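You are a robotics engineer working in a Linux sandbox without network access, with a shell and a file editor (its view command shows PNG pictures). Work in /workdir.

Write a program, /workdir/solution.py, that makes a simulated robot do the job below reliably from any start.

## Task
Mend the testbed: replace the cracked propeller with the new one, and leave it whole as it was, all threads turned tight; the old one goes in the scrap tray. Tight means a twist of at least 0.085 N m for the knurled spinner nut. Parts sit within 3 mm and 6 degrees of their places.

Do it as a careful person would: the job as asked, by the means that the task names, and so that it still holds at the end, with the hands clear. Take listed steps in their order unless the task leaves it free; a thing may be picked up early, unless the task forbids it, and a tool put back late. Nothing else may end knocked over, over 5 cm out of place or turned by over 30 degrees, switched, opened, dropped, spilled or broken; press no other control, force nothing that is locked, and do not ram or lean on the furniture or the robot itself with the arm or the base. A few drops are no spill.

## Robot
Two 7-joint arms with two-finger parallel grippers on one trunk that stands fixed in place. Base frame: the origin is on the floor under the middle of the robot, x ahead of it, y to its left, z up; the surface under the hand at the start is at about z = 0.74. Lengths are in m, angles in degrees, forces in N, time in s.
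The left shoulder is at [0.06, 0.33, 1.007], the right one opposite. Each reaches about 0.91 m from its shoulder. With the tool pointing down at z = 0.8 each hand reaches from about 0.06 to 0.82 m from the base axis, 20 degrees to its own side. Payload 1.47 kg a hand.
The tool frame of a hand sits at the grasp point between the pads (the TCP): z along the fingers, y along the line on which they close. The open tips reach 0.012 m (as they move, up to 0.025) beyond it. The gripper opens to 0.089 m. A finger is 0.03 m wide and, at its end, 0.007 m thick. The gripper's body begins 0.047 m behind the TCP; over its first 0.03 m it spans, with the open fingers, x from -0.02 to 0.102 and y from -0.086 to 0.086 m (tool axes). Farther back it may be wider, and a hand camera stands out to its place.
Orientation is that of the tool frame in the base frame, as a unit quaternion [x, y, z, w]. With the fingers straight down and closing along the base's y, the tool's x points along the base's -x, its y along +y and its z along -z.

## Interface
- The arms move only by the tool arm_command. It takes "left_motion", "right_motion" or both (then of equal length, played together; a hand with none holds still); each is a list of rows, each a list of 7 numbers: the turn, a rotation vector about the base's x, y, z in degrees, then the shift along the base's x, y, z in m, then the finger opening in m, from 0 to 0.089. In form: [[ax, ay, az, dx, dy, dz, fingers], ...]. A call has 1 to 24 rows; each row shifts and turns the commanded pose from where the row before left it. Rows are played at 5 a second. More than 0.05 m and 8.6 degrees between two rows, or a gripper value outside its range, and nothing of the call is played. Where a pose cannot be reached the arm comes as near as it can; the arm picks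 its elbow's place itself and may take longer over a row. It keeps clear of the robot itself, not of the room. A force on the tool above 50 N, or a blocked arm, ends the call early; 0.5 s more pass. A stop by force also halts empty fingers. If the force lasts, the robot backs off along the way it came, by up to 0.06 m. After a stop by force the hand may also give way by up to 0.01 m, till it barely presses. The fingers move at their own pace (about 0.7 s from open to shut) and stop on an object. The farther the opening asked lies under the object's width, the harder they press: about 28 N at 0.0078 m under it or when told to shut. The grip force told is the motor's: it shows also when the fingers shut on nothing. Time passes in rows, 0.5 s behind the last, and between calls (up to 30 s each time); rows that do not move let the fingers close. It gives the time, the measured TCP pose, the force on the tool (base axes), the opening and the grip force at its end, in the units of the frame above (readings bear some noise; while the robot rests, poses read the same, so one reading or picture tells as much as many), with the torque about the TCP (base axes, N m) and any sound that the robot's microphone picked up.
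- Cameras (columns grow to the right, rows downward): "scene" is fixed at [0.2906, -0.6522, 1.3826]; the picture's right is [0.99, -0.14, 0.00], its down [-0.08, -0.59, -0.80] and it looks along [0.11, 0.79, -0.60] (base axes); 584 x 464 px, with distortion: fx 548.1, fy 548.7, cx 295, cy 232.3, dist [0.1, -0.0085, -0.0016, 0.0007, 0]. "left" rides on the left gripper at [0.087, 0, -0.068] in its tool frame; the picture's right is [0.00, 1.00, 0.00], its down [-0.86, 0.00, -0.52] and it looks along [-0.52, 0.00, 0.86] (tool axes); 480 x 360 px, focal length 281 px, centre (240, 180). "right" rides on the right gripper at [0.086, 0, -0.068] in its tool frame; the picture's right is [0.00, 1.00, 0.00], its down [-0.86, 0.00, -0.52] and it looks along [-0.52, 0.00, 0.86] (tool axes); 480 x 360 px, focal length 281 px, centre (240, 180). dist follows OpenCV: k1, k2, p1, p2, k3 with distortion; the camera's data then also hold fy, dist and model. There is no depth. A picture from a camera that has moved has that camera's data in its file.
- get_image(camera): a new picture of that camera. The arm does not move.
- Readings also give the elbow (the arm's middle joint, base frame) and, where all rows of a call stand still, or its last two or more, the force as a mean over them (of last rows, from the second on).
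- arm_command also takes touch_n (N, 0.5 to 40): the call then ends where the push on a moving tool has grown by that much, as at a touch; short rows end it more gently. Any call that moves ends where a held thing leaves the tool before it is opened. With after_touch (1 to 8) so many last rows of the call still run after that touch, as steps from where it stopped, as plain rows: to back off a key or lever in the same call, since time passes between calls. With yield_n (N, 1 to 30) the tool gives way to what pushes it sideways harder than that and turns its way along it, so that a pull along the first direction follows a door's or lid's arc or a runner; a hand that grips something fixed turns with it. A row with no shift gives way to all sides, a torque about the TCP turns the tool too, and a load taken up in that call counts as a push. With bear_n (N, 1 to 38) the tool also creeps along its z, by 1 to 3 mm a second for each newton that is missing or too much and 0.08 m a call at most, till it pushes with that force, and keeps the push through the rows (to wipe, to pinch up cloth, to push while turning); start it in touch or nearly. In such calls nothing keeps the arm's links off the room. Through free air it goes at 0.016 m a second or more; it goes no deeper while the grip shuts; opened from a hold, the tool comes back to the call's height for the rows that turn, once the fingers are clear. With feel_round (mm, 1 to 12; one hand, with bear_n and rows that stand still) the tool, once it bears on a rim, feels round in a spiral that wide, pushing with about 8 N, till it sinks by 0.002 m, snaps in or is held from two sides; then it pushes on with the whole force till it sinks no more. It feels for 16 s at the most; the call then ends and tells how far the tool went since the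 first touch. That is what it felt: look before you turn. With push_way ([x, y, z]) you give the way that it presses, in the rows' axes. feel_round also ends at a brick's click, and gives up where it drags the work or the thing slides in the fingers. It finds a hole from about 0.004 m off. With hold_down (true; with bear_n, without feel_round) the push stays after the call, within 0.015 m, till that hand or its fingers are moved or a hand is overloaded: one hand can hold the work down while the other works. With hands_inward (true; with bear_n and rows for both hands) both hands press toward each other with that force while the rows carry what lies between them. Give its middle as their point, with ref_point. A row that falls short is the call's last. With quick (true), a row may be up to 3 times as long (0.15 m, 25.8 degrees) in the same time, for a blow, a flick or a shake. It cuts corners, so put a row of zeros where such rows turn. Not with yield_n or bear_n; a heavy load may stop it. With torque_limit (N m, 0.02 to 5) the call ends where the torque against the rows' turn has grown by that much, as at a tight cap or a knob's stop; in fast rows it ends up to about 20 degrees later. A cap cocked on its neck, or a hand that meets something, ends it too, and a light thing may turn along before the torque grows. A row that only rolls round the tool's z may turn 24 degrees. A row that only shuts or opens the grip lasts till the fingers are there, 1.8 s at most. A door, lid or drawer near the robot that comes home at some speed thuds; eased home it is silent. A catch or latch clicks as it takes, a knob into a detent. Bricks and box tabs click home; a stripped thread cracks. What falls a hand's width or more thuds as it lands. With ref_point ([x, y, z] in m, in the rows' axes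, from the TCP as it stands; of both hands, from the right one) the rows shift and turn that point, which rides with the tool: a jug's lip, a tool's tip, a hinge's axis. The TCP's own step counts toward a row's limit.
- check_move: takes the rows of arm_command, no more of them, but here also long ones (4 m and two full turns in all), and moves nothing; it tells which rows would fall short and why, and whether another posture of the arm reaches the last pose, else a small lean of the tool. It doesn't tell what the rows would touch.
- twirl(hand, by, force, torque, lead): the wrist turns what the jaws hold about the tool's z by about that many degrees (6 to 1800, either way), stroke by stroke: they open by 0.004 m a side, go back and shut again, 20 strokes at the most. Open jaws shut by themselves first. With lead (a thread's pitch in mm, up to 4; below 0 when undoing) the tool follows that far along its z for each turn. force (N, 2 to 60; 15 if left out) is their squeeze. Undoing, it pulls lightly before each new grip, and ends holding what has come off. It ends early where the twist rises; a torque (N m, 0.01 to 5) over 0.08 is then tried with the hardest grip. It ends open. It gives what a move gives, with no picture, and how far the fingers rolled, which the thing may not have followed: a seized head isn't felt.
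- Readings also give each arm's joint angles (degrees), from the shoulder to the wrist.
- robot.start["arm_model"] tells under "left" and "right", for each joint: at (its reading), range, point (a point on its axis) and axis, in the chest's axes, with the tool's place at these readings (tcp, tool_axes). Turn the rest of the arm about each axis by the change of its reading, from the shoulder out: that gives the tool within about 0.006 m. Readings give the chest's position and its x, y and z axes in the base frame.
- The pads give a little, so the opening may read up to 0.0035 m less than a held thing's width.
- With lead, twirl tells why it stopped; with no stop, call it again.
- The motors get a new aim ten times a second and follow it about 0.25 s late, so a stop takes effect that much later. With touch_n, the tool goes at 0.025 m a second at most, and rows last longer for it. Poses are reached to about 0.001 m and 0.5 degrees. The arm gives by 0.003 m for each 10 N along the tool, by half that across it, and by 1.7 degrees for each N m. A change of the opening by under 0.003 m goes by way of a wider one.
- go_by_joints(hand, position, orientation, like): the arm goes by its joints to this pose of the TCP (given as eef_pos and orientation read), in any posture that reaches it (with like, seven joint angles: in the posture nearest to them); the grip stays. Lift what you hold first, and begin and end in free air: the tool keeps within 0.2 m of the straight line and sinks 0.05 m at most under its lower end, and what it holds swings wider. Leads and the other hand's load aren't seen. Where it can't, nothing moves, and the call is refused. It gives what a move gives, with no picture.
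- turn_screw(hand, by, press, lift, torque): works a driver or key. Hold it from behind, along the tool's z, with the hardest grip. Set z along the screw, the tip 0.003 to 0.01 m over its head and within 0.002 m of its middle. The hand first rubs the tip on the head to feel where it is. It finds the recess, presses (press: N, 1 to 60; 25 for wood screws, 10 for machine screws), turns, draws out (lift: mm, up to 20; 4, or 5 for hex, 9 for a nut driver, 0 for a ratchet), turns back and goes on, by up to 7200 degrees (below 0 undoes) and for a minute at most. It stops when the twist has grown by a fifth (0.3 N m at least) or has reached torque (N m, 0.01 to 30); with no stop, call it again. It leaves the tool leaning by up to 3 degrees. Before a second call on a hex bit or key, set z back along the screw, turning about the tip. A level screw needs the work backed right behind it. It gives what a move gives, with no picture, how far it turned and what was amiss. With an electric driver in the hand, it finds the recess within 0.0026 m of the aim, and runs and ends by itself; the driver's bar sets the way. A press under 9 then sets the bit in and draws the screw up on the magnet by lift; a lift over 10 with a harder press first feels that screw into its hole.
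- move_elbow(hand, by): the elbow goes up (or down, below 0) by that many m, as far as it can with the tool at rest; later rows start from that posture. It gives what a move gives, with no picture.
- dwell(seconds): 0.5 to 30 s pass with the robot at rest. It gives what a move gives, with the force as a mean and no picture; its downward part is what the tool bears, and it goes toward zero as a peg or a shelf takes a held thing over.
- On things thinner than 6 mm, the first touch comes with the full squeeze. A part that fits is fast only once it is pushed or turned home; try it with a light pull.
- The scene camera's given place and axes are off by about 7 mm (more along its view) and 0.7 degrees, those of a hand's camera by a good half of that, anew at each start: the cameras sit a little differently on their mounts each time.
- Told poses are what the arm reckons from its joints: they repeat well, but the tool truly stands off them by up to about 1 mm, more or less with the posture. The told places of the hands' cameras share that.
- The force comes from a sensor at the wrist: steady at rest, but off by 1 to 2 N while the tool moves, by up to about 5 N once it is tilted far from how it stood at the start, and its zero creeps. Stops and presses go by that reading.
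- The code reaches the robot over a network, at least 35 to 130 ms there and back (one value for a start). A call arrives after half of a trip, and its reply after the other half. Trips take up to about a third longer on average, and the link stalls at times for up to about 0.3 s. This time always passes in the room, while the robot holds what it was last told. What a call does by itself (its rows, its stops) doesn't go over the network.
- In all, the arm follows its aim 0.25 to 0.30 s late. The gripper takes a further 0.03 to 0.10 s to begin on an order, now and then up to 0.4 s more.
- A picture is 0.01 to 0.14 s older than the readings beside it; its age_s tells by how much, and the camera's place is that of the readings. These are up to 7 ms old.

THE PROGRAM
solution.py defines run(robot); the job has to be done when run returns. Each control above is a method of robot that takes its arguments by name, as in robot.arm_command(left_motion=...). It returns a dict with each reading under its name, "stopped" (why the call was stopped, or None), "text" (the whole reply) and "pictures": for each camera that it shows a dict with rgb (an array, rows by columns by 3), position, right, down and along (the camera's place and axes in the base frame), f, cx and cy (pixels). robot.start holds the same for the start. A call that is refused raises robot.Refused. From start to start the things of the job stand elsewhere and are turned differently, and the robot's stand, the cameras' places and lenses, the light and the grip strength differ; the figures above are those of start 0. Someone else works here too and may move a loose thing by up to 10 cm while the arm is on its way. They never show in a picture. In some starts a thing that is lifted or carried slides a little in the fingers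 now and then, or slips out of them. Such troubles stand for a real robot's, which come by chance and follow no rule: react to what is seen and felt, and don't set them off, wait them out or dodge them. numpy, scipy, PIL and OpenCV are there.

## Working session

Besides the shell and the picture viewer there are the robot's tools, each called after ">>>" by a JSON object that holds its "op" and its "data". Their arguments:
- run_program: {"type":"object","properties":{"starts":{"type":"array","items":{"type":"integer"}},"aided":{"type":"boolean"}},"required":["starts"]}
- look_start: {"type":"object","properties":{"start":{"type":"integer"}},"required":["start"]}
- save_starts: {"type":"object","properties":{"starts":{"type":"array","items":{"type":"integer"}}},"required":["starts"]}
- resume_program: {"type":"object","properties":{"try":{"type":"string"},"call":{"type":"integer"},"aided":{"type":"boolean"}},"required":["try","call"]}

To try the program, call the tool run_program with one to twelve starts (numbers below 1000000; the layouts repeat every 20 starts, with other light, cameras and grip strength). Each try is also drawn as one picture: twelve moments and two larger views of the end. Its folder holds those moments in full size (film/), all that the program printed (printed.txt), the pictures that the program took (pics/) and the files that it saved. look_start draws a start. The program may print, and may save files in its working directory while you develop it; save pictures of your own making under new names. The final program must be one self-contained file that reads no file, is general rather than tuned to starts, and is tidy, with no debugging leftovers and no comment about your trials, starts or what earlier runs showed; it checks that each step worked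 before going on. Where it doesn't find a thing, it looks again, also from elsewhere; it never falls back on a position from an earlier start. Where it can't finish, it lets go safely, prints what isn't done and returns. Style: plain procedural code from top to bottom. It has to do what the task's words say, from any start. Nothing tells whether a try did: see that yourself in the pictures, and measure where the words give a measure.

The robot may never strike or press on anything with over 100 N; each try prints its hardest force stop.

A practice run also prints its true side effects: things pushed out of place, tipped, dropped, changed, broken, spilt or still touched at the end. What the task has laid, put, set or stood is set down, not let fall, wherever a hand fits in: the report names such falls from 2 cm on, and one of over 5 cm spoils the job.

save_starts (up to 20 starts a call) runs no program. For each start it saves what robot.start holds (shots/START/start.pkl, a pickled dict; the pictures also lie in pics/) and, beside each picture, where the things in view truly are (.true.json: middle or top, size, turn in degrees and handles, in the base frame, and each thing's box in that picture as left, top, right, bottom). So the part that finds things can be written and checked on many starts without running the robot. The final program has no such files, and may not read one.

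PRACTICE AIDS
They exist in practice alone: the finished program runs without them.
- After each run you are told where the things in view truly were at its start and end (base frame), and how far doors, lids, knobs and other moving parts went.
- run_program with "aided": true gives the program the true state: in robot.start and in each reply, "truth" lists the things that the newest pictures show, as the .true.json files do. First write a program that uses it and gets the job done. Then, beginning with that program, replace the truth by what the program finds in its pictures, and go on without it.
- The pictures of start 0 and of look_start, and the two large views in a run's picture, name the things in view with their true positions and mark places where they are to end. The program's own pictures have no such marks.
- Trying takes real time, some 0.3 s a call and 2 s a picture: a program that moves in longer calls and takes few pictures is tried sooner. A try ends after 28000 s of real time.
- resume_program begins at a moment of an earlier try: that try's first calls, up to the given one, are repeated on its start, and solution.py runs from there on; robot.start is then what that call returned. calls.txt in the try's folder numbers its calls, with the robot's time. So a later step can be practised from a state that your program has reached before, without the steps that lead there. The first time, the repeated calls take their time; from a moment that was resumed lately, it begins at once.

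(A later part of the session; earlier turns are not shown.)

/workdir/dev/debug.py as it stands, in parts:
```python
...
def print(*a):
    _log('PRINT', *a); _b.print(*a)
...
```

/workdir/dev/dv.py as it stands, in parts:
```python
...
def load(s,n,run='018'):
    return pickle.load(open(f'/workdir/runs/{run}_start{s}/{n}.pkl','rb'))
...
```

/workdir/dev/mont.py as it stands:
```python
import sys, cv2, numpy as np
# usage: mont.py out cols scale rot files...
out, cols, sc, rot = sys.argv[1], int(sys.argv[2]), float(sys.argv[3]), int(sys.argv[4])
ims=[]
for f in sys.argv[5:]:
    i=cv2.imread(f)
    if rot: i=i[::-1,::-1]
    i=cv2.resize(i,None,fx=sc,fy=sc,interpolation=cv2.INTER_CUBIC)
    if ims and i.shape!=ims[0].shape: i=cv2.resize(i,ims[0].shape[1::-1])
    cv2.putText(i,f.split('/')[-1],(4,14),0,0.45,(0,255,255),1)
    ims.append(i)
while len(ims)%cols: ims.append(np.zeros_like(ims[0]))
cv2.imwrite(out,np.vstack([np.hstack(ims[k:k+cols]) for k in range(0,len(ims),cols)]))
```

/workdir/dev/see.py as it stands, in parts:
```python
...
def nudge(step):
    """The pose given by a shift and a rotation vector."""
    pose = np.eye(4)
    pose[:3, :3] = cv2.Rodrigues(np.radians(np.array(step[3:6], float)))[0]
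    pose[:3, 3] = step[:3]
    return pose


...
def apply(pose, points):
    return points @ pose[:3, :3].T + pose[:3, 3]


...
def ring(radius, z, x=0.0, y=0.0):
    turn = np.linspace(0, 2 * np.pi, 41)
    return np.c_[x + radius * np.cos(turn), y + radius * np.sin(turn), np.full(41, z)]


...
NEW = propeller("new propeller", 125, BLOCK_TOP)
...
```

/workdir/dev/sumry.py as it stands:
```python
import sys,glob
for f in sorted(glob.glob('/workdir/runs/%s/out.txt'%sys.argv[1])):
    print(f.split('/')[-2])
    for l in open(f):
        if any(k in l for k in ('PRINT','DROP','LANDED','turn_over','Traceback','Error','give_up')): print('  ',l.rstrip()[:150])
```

>>> {"op": "run_program", "data": {"starts": [0,3,5,7,9,14], "aided": true}}

```text
start 0: the program ran to its end; ended at 744 s after 337 calls; force stops 0; side effects: none; picture: runs/029_start0/film.png
truly, at the start (base frame, m): new propeller middle [0.355, -0.116, 0.756], turned -57.0 degrees; thick washer middle [0.463, 0.1, 0.815], turned -90.0 degrees; wire guard middle [0.463, 0.1, 0.833], turned -90.0 degrees; knurled spinner nut middle [0.463, 0.1, 0.83], turned -90.0 degrees; cracked propeller middle [0.463, 0.1, 0.806], turned -90.0 degrees; scrap top [0.498, -0.13, 0.744], turned -90.0 degrees; propeller block middle [0.355, -0.116, 0.748], turned -57.0 degrees; scrap tray middle [0.498, -0.13, 0.751], turned -90.0 degrees; motor carton middle [0.388, -0.34, 0.75], turned -84.0 degrees
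truly, at the end (base frame, m): thick washer middle [0.286, 0.116, 0.744], turned -90.0 degrees; wire guard middle [0.484, 0.315, 0.781], turned -89.0 degrees; knurled spinner nut middle [0.323, 0.148, 0.751], turned 112.0 degrees; cracked propeller middle [0.498, -0.129, 0.748], turned 90.0 degrees; scrap top [0.498, -0.13, 0.744], turned -90.0 degrees; teal mailer left front ear middle [0.321, -0.529, 0.741], turned to -0.0 degrees (shut 90.0, open 0.0); teal mailer left wall top middle [0.399, -0.482, 0.741], turned to -0.0 degrees (shut 90.0, open 0.0); teal mailer left inner wall middle [0.399, -0.449, 0.741], turned to -0.0 degrees (shut 90.0, open 0.0); teal mailer left outer wall middle [0.399, -0.516, 0.741], turned to -0.0 degrees (shut 90.0, open 0.0); teal mailer front wall middle [0.32, -0.63, 0.741], turned to 0.0 degrees (shut 90.0, open 0.0); teal mailer middle [0.399, -0.63, 0.741], turned -90.0 degrees; teal mailer left back ear middle [0.477, -0.529, 0.741], turned to 0.0 degrees (shut 90.0, open 0.0); red plug middle [0.47, 0.582, 0.746], turned -180.0 degrees; yellow plug middle [0.525, 0.52, 0.746], turned -180.0 degrees; teal mailer back wall middle [0.478, -0.63, 0.741], turned to -0.0 degrees (shut 90.0, open 0.0); teal mailer right front ear middle [0.321, -0.731, 0.741], turned to -0.0 degrees (shut 90.0, open 0.0)
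truly, parts that move: teal mailer left wall top turns from 90 (shut) to 0 (open) degrees: -0 at the start, -0 to -0 on the way, -0 at the end; teal mailer left inner wall turns from 90 (shut) to 0 (open) degrees: -0 at the start, -0 to -0 on the way, -0 at the end; teal mailer left outer wall turns from 90 (shut) to 0 (open) degrees: -0 at the start, -0 to -0 on the way, -0 at the end; teal mailer left back ear turns from 90 (shut) to 0 (open) degrees: 0 at the start, 0 to 0 on the way, 0 at the end; teal mailer left lid wing turns from 90 (shut) to 0 (open) degrees: 0 at the start, 0 to 0 on the way, 0 at the end; teal mailer left front ear turns from 90 (shut) to 0 (open) degrees: -0 at the start, -0 to -0 on the way, -0 at the end; teal mailer front wall turns from 90 (shut) to 0 (open) degrees: 0 at the start, 0 to 0 on the way, 0 at the end; teal mailer back wall turns from 90 (shut) to 0 (open) degrees: -0 at the start, -0 to -0 on the way, -0 at the end
Mishap: the cracked propeller has slipped out
Mishap: the new propeller has slipped out
Mishap: the fingers do not get down to the new propeller
Mishap: the fingers do not get down to the new propeller
Mishap: the fingers do not get down to the new propeller
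Mishap: the fingers missed the new propeller
Mishap: the right hand did not get there: out of reach
Mishap: the new propeller was not found
Mishap: the new propeller was not found
Mishap: the new propeller was not found
Mishap: the new propeller was not found
Stopped: a step failed again and again. Not done: fit the new propeller, the washer and the nut; fit the guard.

start 3: the program ran to its end; ended at 648 s after 308 calls; force stops 0; side effects: none; picture: runs/029_start3/film.png
truly, at the start (base frame, m): new propeller middle [0.327, -0.001, 0.756], turned -102.0 degrees; thick washer middle [0.413, 0.2, 0.815], turned -90.0 degrees; wire guard middle [0.413, 0.2, 0.833], turned -90.0 degrees; knurled spinner nut middle [0.413, 0.2, 0.83], turned -90.0 degrees; cracked propeller middle [0.413, 0.2, 0.806], turned -90.0 degrees; scrap top [0.448, -0.03, 0.744], turned -90.0 degrees; scrap tray middle [0.448, -0.03, 0.751], turned -90.0 degrees; propeller block middle [0.327, -0.001, 0.748], turned -102.0 degrees; testbed leaflet middle [0.696, 0.223, 0.873], turned -70.0 degrees; motor carton middle [0.338, -0.24, 0.75], turned -84.0 degrees
truly, at the end (base frame, m): new propeller middle [0.358, -0.006, 0.744], turned -120.0 degrees; thick washer middle [0.236, 0.215, 0.744], turned -100.0 degrees; wire guard middle [0.432, 0.416, 0.781], turned -90.0 degrees; knurled spinner nut middle [0.272, 0.25, 0.751], turned 112.0 degrees; cracked propeller middle [0.448, -0.029, 0.748], turned -90.0 degrees; scrap top [0.448, -0.03, 0.744], turned -90.0 degrees; teal mailer front wall middle [0.27, -0.53, 0.741], turned to 0.0 degrees (shut 90.0, open 0.0); teal mailer left front ear middle [0.271, -0.429, 0.741], turned to -0.0 degrees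 (shut 90.0, open 0.0); teal mailer middle [0.349, -0.53, 0.741], turned -90.0 degrees; teal mailer left outer wall middle [0.349, -0.416, 0.741], turned to -0.0 degrees (shut 90.0, open 0.0); teal mailer left wall top middle [0.349, -0.382, 0.741], turned to -0.0 degrees (shut 90.0, open 0.0); teal mailer left inner wall middle [0.349, -0.349, 0.741], turned to -0.0 degrees (shut 90.0, open 0.0); teal mailer right front ear middle [0.271, -0.631, 0.741], turned to -0.0 degrees (shut 90.0, open 0.0); teal mailer left back ear middle [0.427, -0.429, 0.741], turned to 0.0 degrees (shut 90.0, open 0.0); teal mailer back wall middle [0.428, -0.53, 0.741], turned to -0.0 degrees (shut 90.0, open 0.0); teal mailer right outer wall middle [0.349, -0.644, 0.741], turned to -0.0 degrees (shut 90.0, open 0.0)
truly, parts that move: teal mailer front wall turns from 90 (shut) to 0 (open) degrees: 0 at the start, 0 to 0 on the way, 0 at the end; teal mailer left front ear turns from 90 (shut) to 0 (open) degrees: -0 at the start, -0 to -0 on the way, -0 at the end; teal mailer left outer wall turns from 90 (shut) to 0 (open) degrees: -0 at the start, -0 to -0 on the way, -0 at the end; teal mailer left wall top turns from 90 (shut) to 0 (open) degrees: -0 at the start, -0 to -0 on the way, -0 at the end; teal mailer left inner wall turns from 90 (shut) to 0 (open) degrees: -0 at the start, -0 to -0 on the way, -0 at the end; teal mailer left back ear turns from 90 (shut) to 0 (open) degrees: 0 at the start, 0 to 0 on the way, 0 at the end; teal mailer back wall turns from 90 (shut) to 0 (open) degrees: -0 at the start, -0 to -0 on the way, -0 at the end; teal mailer right outer wall turns from 90 (shut) to 0 (open) degrees: -0 at the start, -0 to -0 on the way, -0 at the end
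Mishap: the guard has slipped out
Mishap: the washer has slipped out
Mishap: the new propeller has slipped out
Mishap: the fingers do not get down to the new propeller
Mishap: the fingers missed the new propeller
Mishap: the right hand did not get there: out of reach
Mishap: the fingers do not get down to the new propeller
Mishap: the fingers do not get down to the new propeller
Mishap: the fingers do not get down to the new propeller
Mishap: the fingers do not get down to the new propeller
Mishap: the fingers do not get down to the new propeller
Mishap: the fingers do not get down to the new propeller
Stopped: a step failed again and again. Not done: fit the new propeller, the washer and the nut; fit the guard.

start 5: the program ran to its end; ended at 755 s after 355 calls; force stops 0; side effects: none; picture: runs/029_start5/film.png
truly, at the start (base frame, m): new propeller middle [0.396, -0.169, 0.756], turned -123.0 degrees; thick washer middle [0.513, 0.05, 0.815], turned -90.0 degrees; wire guard middle [0.513, 0.05, 0.833], turned -90.0 degrees; knurled spinner nut middle [0.513, 0.05, 0.83], turned -90.0 degrees; cracked propeller middle [0.513, 0.05, 0.806], turned -90.0 degrees; scrap top [0.548, -0.18, 0.744], turned -90.0 degrees; propeller block middle [0.396, -0.169, 0.748], turned -123.0 degrees; scrap tray middle [0.548, -0.18, 0.751], turned -90.0 degrees; motor carton middle [0.438, -0.39, 0.75], turned -84.0 degrees; teal mailer left inner wall middle [0.449, -0.499, 0.741], turned to -0.0 degrees (shut 90.0, open 0.0)
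truly, at the end (base frame, m): new propeller middle [0.463, -0.035, 0.757], turned -114.0 degrees; thick washer middle [0.337, 0.063, 0.744], turned -90.0 degrees; wire guard middle [0.533, 0.265, 0.781], turned -90.0 degrees; knurled spinner nut middle [0.372, 0.099, 0.751], turned 112.0 degrees; cracked propeller middle [0.549, -0.179, 0.748], turned -90.0 degrees; scrap top [0.548, -0.18, 0.744], turned -90.0 degrees; teal mailer left front ear middle [0.371, -0.579, 0.741], turned to -0.0 degrees (shut 90.0, open 0.0); motor carton middle [0.438, -0.39, 0.75], turned -84.0 degrees; teal mailer left inner wall middle [0.449, -0.499, 0.741], turned to -0.0 degrees (shut 90.0, open 0.0); teal mailer left wall top middle [0.449, -0.532, 0.741], turned to -0.0 degrees (shut 90.0, open 0.0); teal mailer left outer wall middle [0.449, -0.566, 0.741], turned to -0.0 degrees (shut 90.0, open 0.0); teal mailer front wall middle [0.37, -0.68, 0.741], turned to 0.0 degrees (shut 90.0, open 0.0); teal mailer middle [0.449, -0.68, 0.741], turned -90.0 degrees; teal mailer left back ear middle [0.527, -0.579, 0.741], turned to 0.0 degrees (shut 90.0, open 0.0)
truly, parts that move: teal mailer left inner wall turns from 90 (shut) to 0 (open) degrees: -0 at the start, -0 to -0 on the way, -0 at the end; teal mailer left wall top turns from 90 (shut) to 0 (open) degrees: -0 at the start, -0 to -0 on the way, -0 at the end; teal mailer left outer wall turns from 90 (shut) to 0 (open) degrees: -0 at the start, -0 to -0 on the way, -0 at the end; teal mailer left back ear turns from 90 (shut) to 0 (open) degrees: 0 at the start, 0 to 0 on the way, 0 at the end; teal mailer left front ear turns from 90 (shut) to 0 (open) degrees: -0 at the start, -0 to -0 on the way, -0 at the end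; teal mailer front wall turns from 90 (shut) to 0 (open) degrees: 0 at the start, 0 to 0 on the way, 0 at the end
Mishap: the new propeller has slipped out
Mishap: the new propeller was not found
Mishap: the new propeller was not found
Mishap: the new propeller was not found
Mishap: the new propeller was not found
Mishap: the new propeller was not found
Mishap: the new propeller was not found
Mishap: the new propeller was not found
Mishap: the new propeller was not found
Mishap: the new propeller was not found
Stopped: a step failed again and again. Not done: fit the new propeller, the washer and the nut; fit the guard.

start 7: the program ran to its end; ended at 760 s after 372 calls; force stops 0; side effects: none; picture: runs/029_start7/film.png
truly, at the start (base frame, m): new propeller middle [0.257, -0.208, 0.756], turned -98.0 degrees; thick washer middle [0.413, 0.0, 0.815], turned -90.0 degrees; wire guard middle [0.413, 0.0, 0.833], turned -90.0 degrees; knurled spinner nut middle [0.413, 0.0, 0.83], turned -90.0 degrees; cracked propeller middle [0.413, 0.0, 0.806], turned -90.0 degrees; scrap top [0.404, -0.219, 0.744], turned -99.0 degrees; scrap tray middle [0.404, -0.219, 0.751], turned -99.0 degrees; propeller block middle [0.257, -0.208, 0.748], turned -98.0 degrees
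truly, at the end (base frame, m): new propeller middle [0.255, -0.205, 0.759], turned -93.0 degrees; thick washer middle [0.268, 0.0, 0.744], turned -90.0 degrees; wire guard middle [0.431, 0.215, 0.781], turned -90.0 degrees; knurled spinner nut middle [0.272, 0.049, 0.751], turned 112.0 degrees; cracked propeller middle [0.404, -0.218, 0.748], turned -99.0 degrees; scrap top [0.404, -0.219, 0.744], turned -99.0 degrees; motor carton middle [0.338, -0.44, 0.75], turned -84.0 degrees; teal mailer left inner wall middle [0.349, -0.549, 0.741], turned to -0.0 degrees (shut 90.0, open 0.0); teal mailer left wall top middle [0.349, -0.582, 0.741], turned to -0.0 degrees (shut 90.0, open 0.0); teal mailer left front ear middle [0.271, -0.629, 0.741], turned to -0.0 degrees (shut 90.0, open 0.0); teal mailer left outer wall middle [0.349, -0.616, 0.741], turned to -0.0 degrees (shut 90.0, open 0.0); teal mailer left back ear middle [0.426, -0.629, 0.741], turned to 0.0 degrees (shut 90.0, open 0.0); teal mailer front wall middle [0.269, -0.73, 0.741], turned to 0.0 degrees (shut 90.0, open 0.0); teal mailer middle [0.349, -0.73, 0.741], turned -90.0 degrees; propeller block middle [0.27, -0.207, 0.748], turned -109.0 degrees; teal mailer left lid wing middle [0.506, -0.636, 0.741], turned to 0.0 degrees (shut 90.0, open 0.0)
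truly, parts that move: teal mailer left inner wall turns from 90 (shut) to 0 (open) degrees: -0 at the start, -0 to -0 on the way, -0 at the end; teal mailer left wall top turns from 90 (shut) to 0 (open) degrees: -0 at the start, -0 to -0 on the way, -0 at the end; teal mailer left front ear turns from 90 (shut) to 0 (open) degrees: -0 at the start, -0 to -0 on the way, -0 at the end; teal mailer left outer wall turns from 90 (shut) to 0 (open) degrees: -0 at the start, -0 to -0 on the way, -0 at the end; teal mailer left back ear turns from 90 (shut) to 0 (open) degrees: 0 at the start, 0 to 0 on the way, 0 at the end; teal mailer front wall turns from 90 (shut) to 0 (open) degrees: 0 at the start, 0 to 0 on the way, 0 at the end; teal mailer left lid wing turns from 90 (shut) to 0 (open) degrees: 0 at the start, 0 to 0 on the way, 0 at the end
Mishap: the guard has slipped out
Mishap: the new propeller has slipped out
Mishap: the new propeller has slipped out
Mishap: the new propeller was not found
Mishap: the new propeller was not found
Mishap: the new propeller was not found
Mishap: the new propeller was not found
Mishap: the new propeller was not found
Mishap: the new propeller was not found
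Mishap: the new propeller was not found
Mishap: the new propeller was not found
Stopped: a step failed again and again. Not done: fit the new propeller, the washer and the nut; fit the guard.

start 9: the program ran to its end; ended at 1605 s after 722 calls; force stops 0; side effects: none; picture: runs/029_start9/film.png
truly, at the start (base frame, m): new propeller middle [0.436, -0.151, 0.756], turned -110.0 degrees; thick washer middle [0.513, 0.1, 0.815], turned -90.0 degrees; wire guard middle [0.513, 0.1, 0.833], turned -90.0 degrees; knurled spinner nut middle [0.513, 0.1, 0.83], turned -90.0 degrees; cracked propeller middle [0.513, 0.1, 0.806], turned -90.0 degrees; scrap top [0.548, -0.13, 0.744], turned -90.0 degrees; propeller block middle [0.436, -0.151, 0.748], turned -110.0 degrees; scrap tray middle [0.548, -0.13, 0.751], turned -90.0 degrees
truly, at the end (base frame, m): new propeller middle [0.513, 0.1, 0.806], turned 89.0 degrees; thick washer middle [0.513, 0.1, 0.815], turned -90.0 degrees; wire guard middle [0.513, 0.101, 0.833], turned -90.0 degrees; knurled spinner nut middle [0.513, 0.1, 0.83], turned 75.0 degrees; teal mailer left front ear middle [0.371, -0.529, 0.741], turned to -0.0 degrees (shut 90.0, open 0.0); teal mailer left wall top middle [0.449, -0.482, 0.741], turned to -0.0 degrees (shut 90.0, open 0.0); teal mailer left outer wall middle [0.449, -0.516, 0.741], turned to -0.0 degrees (shut 90.0, open 0.0); teal mailer front wall middle [0.37, -0.63, 0.741], turned to 0.0 degrees (shut 90.0, open 0.0); teal mailer middle [0.449, -0.63, 0.741], turned -90.0 degrees; teal mailer right front ear middle [0.371, -0.731, 0.741], turned to -0.0 degrees (shut 90.0, open 0.0); teal mailer back wall middle [0.528, -0.63, 0.741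], turned to -0.0 degrees (shut 90.0, open 0.0)
truly, parts that move: teal mailer left front ear turns from 90 (shut) to 0 (open) degrees: -0 at the start, -0 to -0 on the way, -0 at the end; teal mailer left wall top turns from 90 (shut) to 0 (open) degrees: -0 at the start, -0 to -0 on the way, -0 at the end; teal mailer left inner wall turns from 90 (shut) to 0 (open) degrees: -0 at the start, -0 to -0 on the way, -0 at the end; teal mailer left outer wall turns from 90 (shut) to 0 (open) degrees: -0 at the start, -0 to -0 on the way, -0 at the end; teal mailer left back ear turns from 90 (shut) to 0 (open) degrees: 0 at the start, 0 to 0 on the way, 0 at the end; teal mailer back wall turns from 90 (shut) to 0 (open) degrees: -0 at the start, -0 to -0 on the way, -0 at the end; teal mailer front wall turns from 90 (shut) to 0 (open) degrees: 0 at the start, 0 to 0 on the way, 0 at the end; teal mailer right front ear turns from 90 (shut) to 0 (open) degrees: -0 at the start, -0 to -0 on the way, -0 at the end
Mishap: the cracked propeller has slipped out
Mishap: the fingers missed the cracked propeller
Mishap: the cracked propeller is not between the fingers
Mishap: the fingers missed the cracked propeller
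Mishap: the fingers missed the cracked propeller
Mishap: the fingers missed the cracked propeller
Mishap: the cracked propeller is not between the fingers
Mishap: the cracked propeller is not between the fingers
Mishap: the fingers missed the cracked propeller
Mishap: the new propeller has slipped out
Mishap: the new propeller was not found
Mishap: the new propeller was not found
Mishap: the fingers do not get down to the new propeller
Mishap: the new propeller was not found
Mishap: the new propeller was not found
Mishap: the fingers do not get down to the new propeller
Mishap: the new propeller has slipped out
Mishap: the nut has slid in the fingers
Mishap: the nut has slipped out
Mishap: the nut does not go on
Mishap: the guard has slipped out
The testbed is mended.

start 14: the program ran to its end; ended at 632 s after 271 calls; force stops 0; side effects: none; picture: runs/029_start14/film.png
truly, at the start (base frame, m): new propeller middle [0.244, -0.087, 0.756], turned -97.0 degrees; thick washer middle [0.413, 0.1, 0.815], turned -90.0 degrees; wire guard middle [0.413, 0.1, 0.833], turned -90.0 degrees; knurled spinner nut middle [0.413, 0.1, 0.83], turned -90.0 degrees; cracked propeller middle [0.413, 0.1, 0.806], turned -90.0 degrees; scrap top [0.448, -0.13, 0.744], turned -90.0 degrees; scrap tray middle [0.448, -0.13, 0.751], turned -90.0 degrees; propeller block middle [0.244, -0.087, 0.748], turned -97.0 degrees; testbed leaflet middle [0.681, -0.003, 0.873], turned -80.0 degrees; motor carton middle [0.338, -0.34, 0.75], turned -84.0 degrees
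truly, at the end (base frame, m): new propeller middle [0.244, -0.087, 0.756], turned -97.0 degrees; thick washer middle [0.249, 0.104, 0.744], turned -90.0 degrees; wire guard middle [0.433, 0.315, 0.781], turned -90.0 degrees; knurled spinner nut middle [0.292, 0.211, 0.751], turned 118.0 degrees; cracked propeller middle [0.436, -0.017, 0.761], turned -81.0 degrees; teal mailer left front ear middle [0.271, -0.529, 0.741], turned to -0.0 degrees (shut 90.0, open 0.0); teal mailer left wall top middle [0.349, -0.482, 0.741], turned to -0.0 degrees (shut 90.0, open 0.0); teal mailer left inner wall middle [0.349, -0.449, 0.741], turned to -0.0 degrees (shut 90.0, open 0.0); teal mailer left outer wall middle [0.349, -0.516, 0.741], turned to -0.0 degrees (shut 90.0, open 0.0); teal mailer front wall middle [0.269, -0.63, 0.741], turned to 0.0 degrees (shut 90.0, open 0.0); teal mailer left back ear middle [0.426, -0.529, 0.741], turned to 0.0 degrees (shut 90.0, open 0.0); teal mailer middle [0.349, -0.63, 0.741], turned -90.0 degrees; teal mailer back wall middle [0.428, -0.63, 0.741], turned to -0.0 degrees (shut 90.0, open 0.0); teal mailer right front ear middle [0.271, -0.731, 0.741], turned to -0.0 degrees (shut 90.0, open 0.0); teal mailer lid middle [0.506, -0.63, 0.741], turned to -0.0 degrees (shut 90.0, open 0.0); teal mailer right outer wall middle [0.349, -0.744, 0.741], turned to -0.0 degrees (shut 90.0, open 0.0)
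truly, parts that move: teal mailer left inner wall turns from 90 (shut) to 0 (open) degrees: -0 at the start, -0 to -0 on the way, -0 at the end; teal mailer left wall top turns from 90 (shut) to 0 (open) degrees: -0 at the start, -0 to -0 on the way, -0 at the end; teal mailer left front ear turns from 90 (shut) to 0 (open) degrees: -0 at the start, -0 to -0 on the way, -0 at the end; teal mailer left outer wall turns from 90 (shut) to 0 (open) degrees: -0 at the start, -0 to -0 on the way, -0 at the end; teal mailer front wall turns from 90 (shut) to 0 (open) degrees: 0 at the start, 0 to 0 on the way, 0 at the end; teal mailer left back ear turns from 90 (shut) to 0 (open) degrees: 0 at the start, 0 to 0 on the way, 0 at the end; teal mailer back wall turns from 90 (shut) to 0 (open) degrees: -0 at the start, -0 to -0 on the way, -0 at the end; teal mailer right front ear turns from 90 (shut) to 0 (open) degrees: -0 at the start, -0 to -0 on the way, -0 at the end
Mishap: the cracked propeller has slipped out
Mishap: the fingers do not get down to the cracked propeller
Mishap: the fingers missed the cracked propeller
Mishap: the fingers missed the cracked propeller
Mishap: the cracked propeller is not between the fingers
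Mishap: the fingers missed the cracked propeller
Mishap: the cracked propeller is not between the fingers
Mishap: the fingers do not get down to the cracked propeller
Mishap: the cracked propeller is not between the fingers
Mishap: the cracked propeller is not between the fingers
Stopped: a step failed again and again. Not done: lay the cracked propeller in the tray; fit the new propeller, the washer and the nut; fit the guard.
```

```bash
cd /workdir/runs; python3 ../dev/sumry.py '029*' | grep -v "PRINT"; awk '/DROP new/{f=1} f' 029_start0/out.txt | cut -c1-210 | head -75
```

```text
029_start0
    364.9 DROP cracked propeller at [  0.3  -0.4 110.1]
    381.9 LANDED cracked propeller [-0.2 -0.1 66. ] yaw -86.0 tilt 0
    454.9 DROP new propeller at [ -82.3 -163.6  102.4]
    467.8 LANDED new propeller [ -87.4 -181.5    4. ] yaw -66.0 tilt 0
    736.4 #335 give_up left
    738.4 #336 give_up right
029_start14
    362.8 DROP cracked propeller at [  17.6 -100.7  118. ]
    374.8 LANDED cracked propeller [  12.1 -123.    21. ] yaw -57.0 tilt 150
    625.6 #268 give_up left
    626.8 #269 give_up right
029_start3
     42.0 DROP guard at [ 18.9 205.  102.2]
     50.1 LANDED guard [ 14.5 176.8  41. ] yaw -94.0 tilt 0
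    481.0 DROP new propeller at [ -86.3 -201.7   59.2]
    493.6 LANDED new propeller [ -54.6 -208.6    4. ] yaw -116.0 tilt 180
    641.5 #305 give_up left
    642.3 #306 give_up right
029_start5
    414.8 DROP new propeller at [-28.1 -51.6 102.2]
    747.4 #353 give_up left
    749.7 #354 give_up right
029_start7
     40.8 DROP guard at [ 19.1 202.8 102.8]
     48.6 LANDED guard [ 15.1 185.1  41. ] yaw -90.0 tilt 0
    427.6 DROP new propeller at [-156.4 -209.6  102.9]
    439.6 LANDED new propeller [-156.8 -208.4   16. ] yaw -98.0 tilt 0
    752.2 #370 give_up left
    754.2 #371 give_up right
029_start9
    377.1 DROP cracked propeller at [  28.4 -155.2  126.7]
    388.7 LANDED cracked propeller [  26.1 -134.    26. ] yaw -90.0 tilt 12
    688.8 DROP new propeller at [ -77.  -252.5   92.5]
    781.4 LANDED new propeller [ -70.9 -244.    19. ] yaw -108.0 tilt 90
   1011.2 DROP new propeller at [ -41.8 -120.6  103. ]
   1025.1 LANDED new propeller [ -59.9 -166.    14. ] yaw 4.0 tilt 19
   1530.9 DROP guard at [ 19.2 214.5  81.7]
   1558.6 LANDED guard [ 19.5 215.2  41. ] yaw -89.0 tilt 0
 454.9 DROP new propeller at [ -82.3 -163.6  102.4]
 457.0 PRINT Mishap: the new propeller has slipped out
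 457.0 #189 recover right
 464.0 #192 insert right new propeller
 464.0 #192 grasp right new propeller
 464.0 #192 search right new propeller 
 467.8    find v196 new propeller (0.3759 -0.0824 0.7398 y114.5 t0.1) err [ 0.9 -0.4  0.3] y0.5 q 0.94 1.4s
 467.8 LANDED new propeller [ -87.4 -181.5    4. ] yaw -66.0 tilt 0
 467.8    way yaw -65 room 11 off 0
 479.0    find v201 new propeller (0.3755 -0.0820 0.7395 y114.5 t0.4) err [0.5 0.  0. ] y0.5 q 0.90 1.0s
 483.4    #203 arm_command [0.3753, -0.0819, 0.7766] w 0.032 F [-0.4, -0.1, 1.0] ['stopped in row 8 (right hand): touch'] 
 484.2 PRINT Mishap: the fingers do not get down to the new propeller
 484.2 #204 recover right
 491.6 #207 insert right new propeller
 491.6 #207 grasp right new propeller
 491.6    way yaw 115 room 33 off 0
 504.1    find v213 new propeller (0.3746 -0.0819 0.7394 y114.5 t0.5) err [-0.3  0.2 -0.1] y0.5 q 0.90 0.8s
 504.1    way yaw 115 room 34 off 0
 508.3    #215 arm_command [0.375, -0.0821, 0.7768] w 0.0316 F [-0.1, -0.1, -0.1] ['stopped in row 8 (right hand): touch'] 
 509.2 PRINT Mishap: the fingers do not get down to the new propeller
 509.2 #216 recover right
 516.5 #219 insert right new propeller
 516.5 #219 grasp right new propeller
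 516.5    way yaw -65 room 22 off 38
 529.0    find v225 new propeller (0.3756 -0.0826 0.7390 y114.5 t0.5) err [ 0.6 -0.6 -0.5] y0.5 q 0.63 0.8s
 529.0    way yaw -65 room 21 off 38
 533.2    #227 arm_command [0.3914, -0.117, 0.7767] w 0.032 F [-0.2, -0.2, 1.3] ['stopped in row 8 (right hand): touch'] 
 534.1 PRINT Mishap: the fingers do not get down to the new propeller
 534.1 #228 recover right
 541.4 #231 insert right new propeller
 541.4 #231 grasp right new propeller
 541.4    way yaw -65 room 11 off 38
 551.4    find v236 new propeller (0.3756 -0.0823 0.7392 y114.5 t0.5) err [ 0.5 -0.3 -0.3] y0.5 q 0.86 0.9s
 551.4    way yaw -66 room 11 off 38
 557.0    hand v240 new propeller d [ 0.6  0.3 -0.9] [ 0.2 -0.3  0. ] q 0.55 (0.3756 -0.0821 0.7402 y-65.4 t0.7) err [ 0.6 -0.   0.7] y0.6
 560.5 PRINT Mishap: the fingers missed the new propeller
 560.5 #242 recover right
 568.0    miss [2.1 1.4 4.1] [ 0.5 -0.1  0.1] F [-0.2, 0.2, -0.3] goal (0.3618 -0.0470 0.7953 y-65.5 t0.2) [27, 8, 16, 141, -5, 32, -68]
 568.0 PRINT Mishap: the right hand did not get there: out of reach
 568.0 #245 recover right
 574.9 #248 insert right new propeller
 574.9 #248 grasp right new propeller
 574.9    way yaw 114 room 21 off 38
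 588.8    find v253 new propeller None q 0.00 1.3s
 588.8 #253 search right new propeller 
 598.4    find v257 new propeller None q 0.00 1.7s
 603.4    find v260 new propeller None q 0.00 1.5s
 608.8    find v263 new propeller None q 0.00 1.0s
 612.8    find v266 new propeller None q 0.00 1.2s
 620.6    find v269 new propeller None q 0.00 1.3s
 624.7    #270 arm_command [0.3814, 0.2837, 0.9599] w 0.032 F [-0.3, 0.2, 0.0] ['right hand out of reach, approached as far as the arm can: row 9 (row 9: the arm is stretched; short by 0.015 m and 6.0 degrees)'
 624.7    miss [  0.2 115.6   0.1] [-0.1 -0.2 45.5] F [-0.3, 0.2, 0.0] goal (0.3816 0.3993 0.9600 y-89.9 t0.0) [56, 65, 40, 20, -36, 99, 24]
 625.9    find v272 new propeller None q 0.00 1.1s
 625.9 PRINT Mishap: the new propeller was not found
 625.9 #272 recover right
 631.2 #274 insert right new propeller
 631.2 #274 grasp right new propeller
 631.2 #274 search right new propeller 
 635.5    find v277 new propeller None q 0.00 1.4s
 640.7    find v280 new propeller None q 0.00 1.4s
 646.7    find v283 new propeller None q 0.00 0.8s
 650.5    find v286 new propeller None q 0.00 1.0s
 658.2    find v290 new propeller None q 0.00 1.2s
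 662.2    #291 arm_command [0.3822, 0.2859, 0.9589] w 0.0316 F [0.7, -0.5, -0.6] ['right hand out of reach, approached as far as the arm can: row 9 (row 9: joint 3 at its end (1 is at the shoulder); short by 0.
 662.2    miss [ -0.6 113.4   1.1] [-0.5 -0.2 43.5] F [0.7, -0.5, -0.6] goal (0.3816 0.3993 0.9600 y-89.9 t0.0) [-113, -64, 155, 20, 23, 97, 12]
 663.3    find v293 new propeller None q 0.00 1.1s
 663.3 PRINT Mishap: the new propeller was not found
 663.3 #293 recover right
 668.6 #295 insert right new propeller
 668.6 #295 grasp right new propeller
 668.6 #295 search right new propeller 
 672.4    find v298 new propeller None q 0.00 1.6s
 677.0    find v301 new propeller None q 0.00 1.6s
 682.5    find v304 new propeller None q 0.00 1.1s
 687.4    find v307 new propeller None q 0.00 1.2s
```

```bash
cd /workdir; python3 dev/mont.py /tmp/m.png 3 1 1 runs/029_start0/v{196,201,240,253,257,260}.png; python3 - <<'E'
import pickle
d=pickle.load(open('/workdir/runs/029_start0/v260.pkl','rb'))
for k in ('new propeller','propeller block','scrap tray'): print(d['truth'][k])
E
```

```text
{'name': 'new propeller', 'centre': [0.379, -0.081, 0.748], 'size': [0.152, 0.021, 0.009], 'yaw': -66.0, 'tilt': 75, 'foot_top_z': [0.735, 0.762]}
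{'name': 'propeller block', 'centre': [0.355, -0.115, 0.748], 'size': [0.032, 0.032, 0.017], 'yaw': -57.0, 'tilt': 0, 'foot_top_z': [0.74, 0.757]}
{'name': 'scrap tray', 'centre': [0.498, -0.13, 0.751], 'size': [0.19, 0.085, 0.022], 'yaw': -90.0, 'tilt': 0, 'foot_top_z': [0.74, 0.762]}
```

View /tmp/m.png

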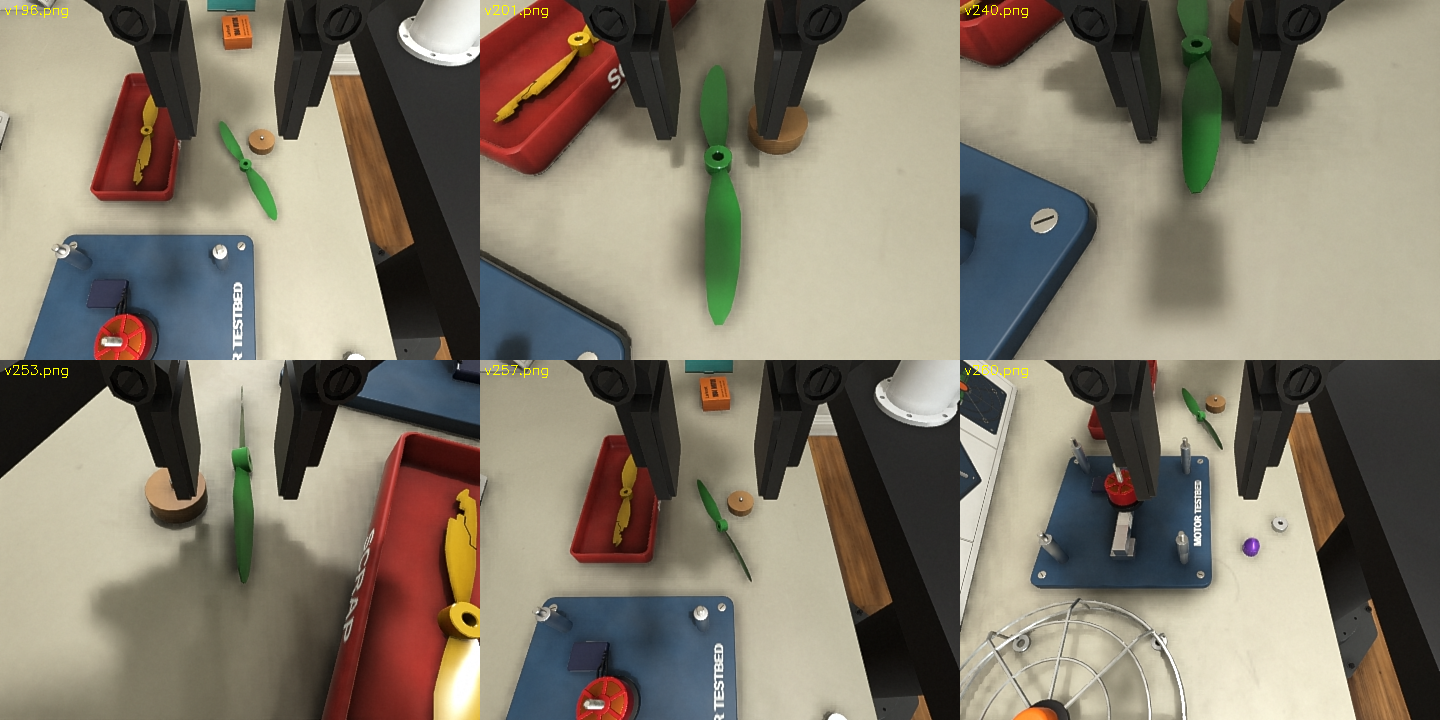

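```bash
cd /workdir/runs; python3 - <<'E'
import glob,re
n=0
for f in sorted(glob.glob('0*/printed.txt')):
    d=f.split('/')[0]
    try: L=open(d+'/out.txt').read().split('\n')
    except: L=open(f).read().split('\n')
    n+=1
    for i,l in enumerate(L):
        if ('slipped' in l or 'has slid' in l) and not any('DROP' in x for x in L[max(0,i-3):i]): print(d,l[:90])
print(n)
E
cat 029_start0/calls.txt | sed -n 240,244p | cut -c1-250; cd /workdir; python3 dev/mont.py /tmp/m.png 3 1 1 $(ls runs/029_start5/v*.png | tail -12 | head -1) $(ls runs/029_start7/v*.png | tail -6 | head -3)  $(ls runs/029_start3/v*.png | tail -1) $(ls runs/029_start14/v*.png | tail -1)
```

```text
019_start4  238.9 PRINT Mishap: the nut has slipped out
022_start1  465.1 PRINT Mishap: the washer has slipped out
022_start1  495.7 PRINT Mishap: the washer has slipped out
022_start1  569.2 PRINT Mishap: the nut has slid in the fingers
022_start8  487.2 PRINT Mishap: the nut has slipped out
024_start7  789.8 PRINT Mishap: the washer has slipped out
025_start15  924.9 PRINT Mishap: the guard has slipped out
025_start8   32.8 PRINT Mishap: the guard has slipped out
027_start9   43.9 PRINT Mishap: the guard has slipped out
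028_start11   37.4 PRINT Mishap: the guard has slipped out
028_start16  724.9 PRINT Mishap: the guard has slipped out
029_start3  321.4 PRINT Mishap: the washer has slipped out
029_start7  458.9 PRINT Mishap: the new propeller has slipped out
029_start9 1182.8 PRINT Mishap: the nut has slid in the fingers
029_start9 1214.8 PRINT Mishap: the nut has slipped out
91
240 557.1 s get_image
241 558.8 s arm_command
242 560.5 s arm_command
243 563.1 s dwell
244 564.7 s arm_command
```

View /tmp/m.png

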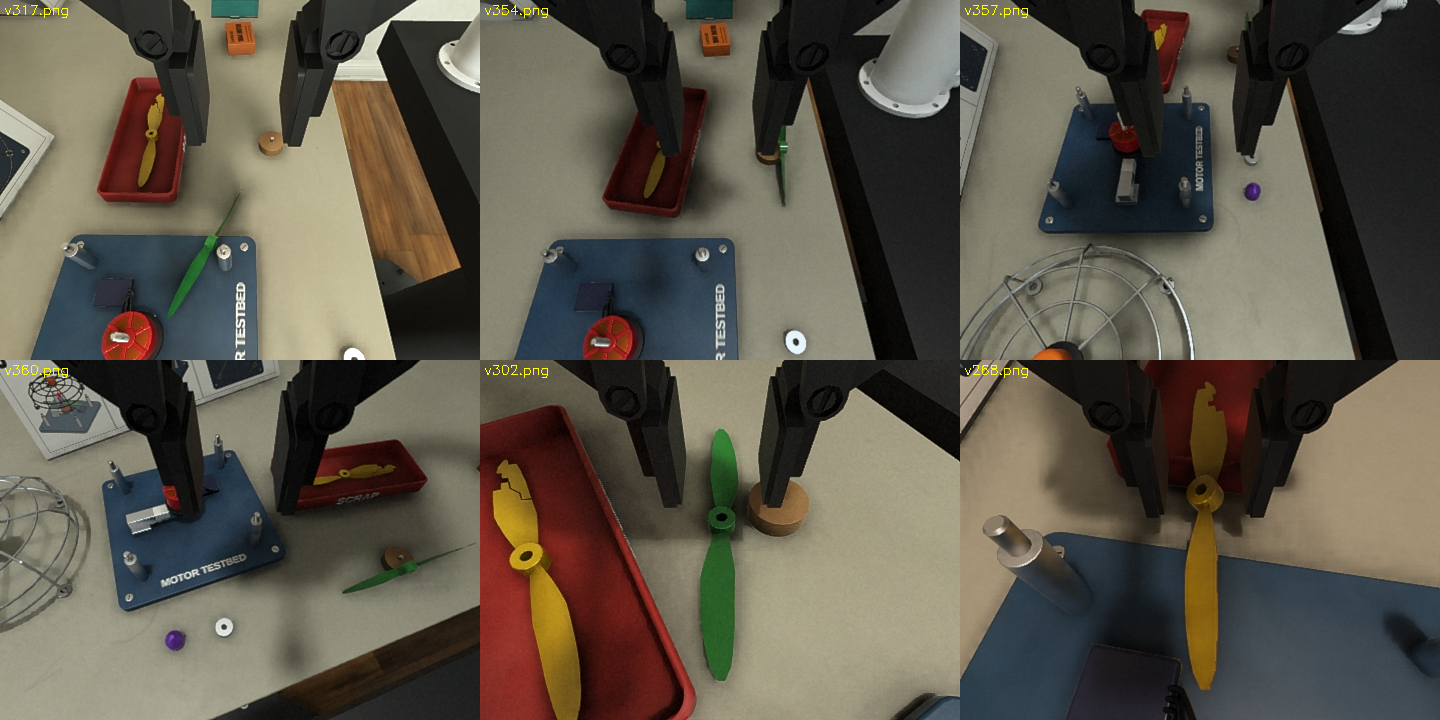

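```bash
cd /workdir/dev; awk '/DROP new/{f=1} f' ../runs/029_start7/out.txt | cut -c1-200 | head -16; python3 - <<'E'
from see import *
from scipy.optimize import minimize_scalar
P=np.vstack([c for c,_ in NEW.shapes]+[ring(0.0072,0),ring(0.0072,0.009)])-[0,0,0.005]
for r in range(0,181,10):
    f=lambda p:-apply(nudge([0,0,0,0,p,0])@nudge([0,0,0,r,0,0]),P)[:,2].min()
    m=minimize_scalar(f,bounds=(-10,10),method='bounded'); print(r,'%.2f'%(m.fun*1000),'%.1f'%m.x,end=' | ')
E
ls ../runs/029_start0 | head -20
```

```text
 427.6 DROP new propeller at [-156.4 -209.6  102.9]
 429.2 PRINT Mishap: the new propeller has slipped out
 429.2 #184 recover right
 436.0 #187 insert right new propeller
 436.0 #187 grasp right new propeller
 436.0 #187 search right new propeller 
 439.6    find v191 new propeller (0.2560 -0.2074 0.7521 y81.9 t0.2) err [0.  0.6 0.6] y-0.1 q 0.64 1.4s
 439.6 LANDED new propeller [-156.8 -208.4   16. ] yaw -98.0 tilt 0
 439.6    way yaw -98 room 63 off 38
 450.1    find v196 new propeller (0.2568 -0.2082 0.7514 y82.1 t0.3) err [ 0.8 -0.2 -0.1] y0.1 q 0.59 1.1s
 455.7    hand v200 new propeller d [-0.3 -0.2 -0.3] [-0.4 -0.2 -0.1] q 0.47 (0.2567 -0.2085 0.7512 y-97.9 t0.5) err [ 0.7 -0.4 -0.4] y0.1
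 458.9    #202 arm_command [0.2523, -0.2452, 0.7918] w 0.0014 F [0.0, -0.5, 0.1] ['stopped in row 4 (right hand): the held thing left the tool; the commanded pose is now the measured one'] 
 458.9 PRINT Mishap: the new propeller has slipped out
 458.9 #202 recover right
 465.7 #205 insert right new propeller
 465.7 #205 grasp right new propeller
0 5.00 -0.0 | 10 6.17 0.8 | 20 7.16 1.5 | 30 7.92 -2.3 | 40 8.45 2.9 | 50 8.71 3.4 | 60 8.72 3.1 | 70 8.47 2.6 | 80 8.32 2.5 | 90 8.69 3.2 | 100 8.90 3.7 | 110 8.84 4.0 | 120 8.51 4.1 | 130 8.08 3.9 | 140 7.68 3.0 | 150 7.06 2.3 | 160 6.22 1.5 | 170 5.19 0.8 | 180 4.00 0.0 | calls.txt
film
film.png
out.txt
pics
printed.txt
solution.py
v004.pkl
v004.png
v007.pkl
v007.png
v010.pkl
v010.png
v013.pkl
v013.png
v016.pkl
v016.png
v019.pkl
v019.png
v023.pkl
```

```bash
cd /workdir/dev; cp see.py see_v4.py; cp act.py act_v4.py; cat t_lie.py | head -30; cat t_crookp.py
```

```text
from tw import *
import act
from act import *
def L(run,n):
    d=pickle.load(open(f'/workdir/runs/{run}/{n}.pkl','rb')); v=make_view(d['pic'],d['correction']); v.tool=d['tool']; v.d=d; v.p=d['pic']; return v
def A(v): return SimpleNamespace(scene=SimpleNamespace(bed=v.d['bed'],blades=-90,places={}),side=1,held=None,tries=0)
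if __name__=='__main__':
  for run,n in [('019_start4','v068'),('019_start4','v072'),('019_start4','v077'),('019_start4','v086'),('019_start2','v069'),('019_start2','v216'),('019_start0','v193'),('019_start17','v104')]:
    v=L(run,n); a=A(v); t=time.time(); P=act.find(a,v,NUT,at_height(v.tool@DOWN,TABLE),.3)
    T=v.d['truth']['knurled spinner nut']
    print(n,T['centre'],T['tilt'],'->',(P@frame(z=.011))[:3,3]*1000,P[:3,2],'%.2f'%agreement(v,NUT.shapes,P),'%.1fs'%(time.time()-t), 'approach',heading(approach(a,NUT,P)),approach(a,NUT,P)[:3,3]*1000)
    P2,q=refine_small(a,v,NUT,P); print('     again',(P2@frame(z=.011))[:3,3]*1000,P2[:3,2],q)
from t_lie import *
import glob, sys
from multiprocessing import Pool
OVER = nudge([0, 0, 0, 180, 0, 0])
def crooked_prop(view, part, guess):
    pivot = frame(z=0.0045)
    shapes = [(apply(inv(pivot), c), w) for c, w in part.shapes]
    res = []
    for roll in (0, 180):
        pose, share = fit(view, shapes, [guess @ pivot @ nudge([0, 0, 0, 0, b, 0]) @ nudge([0, 0, 0, roll, 0, 0]) for b in (-14, 0, 14)], [0.01, 0.01, 0.01, 8, 10, 5], (12, 8, 5, 3, 2))
        res.append((pose @ inv(pivot), share))
    return res
def job(f):
    run, n = f.split('/')[-2], f.split('/')[-1][:-4]
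    v = L(run, n); a = A(v); T = v.d['truth']['new propeller']; t = time.time(); out = []
    around = at_height(v.tool @ DOWN, TABLE)
    gs = spot(v, NEW, around, PLATE_TOP, 0.3)[:1]
    for g in gs:
        F, fq = max((refine_large(v, NEW, h) for z in (TABLE, BLOCK_TOP) for h in spot(v, NEW, around, z, 0.3)[:1]), key=lambda r: r[1])
        r = crooked_prop(v, NEW, g); P, q = max(r, key=lambda x: x[1])
        out.append('%s %s t%3d | flat q %.2f err %s | q %.2f %.2f err %s t%.0f y%.1f' % (run[4:], n, T['tilt'], fq, (((F @ frame(z=.0045))[:3, 3] - T['centre']) * 1000).round(), r[0][1], r[1][1], (((P @ frame(z=.0045))[:3, 3] - T['centre']) * 1000).round(), tilt(P), wrap(heading(P) - T['yaw'], 180)))
    return '\n'.join(out) + ' %.1fs' % (time.time() - t)
if __name__ == '__main__':
    fs = [f for d in sorted(glob.glob('../runs/027_*')) for f in sorted(glob.glob(d + '/v*.pkl'))[-3:]]
    with Pool(2) as p:
        for r in p.imap(job, fs): print(r)
```

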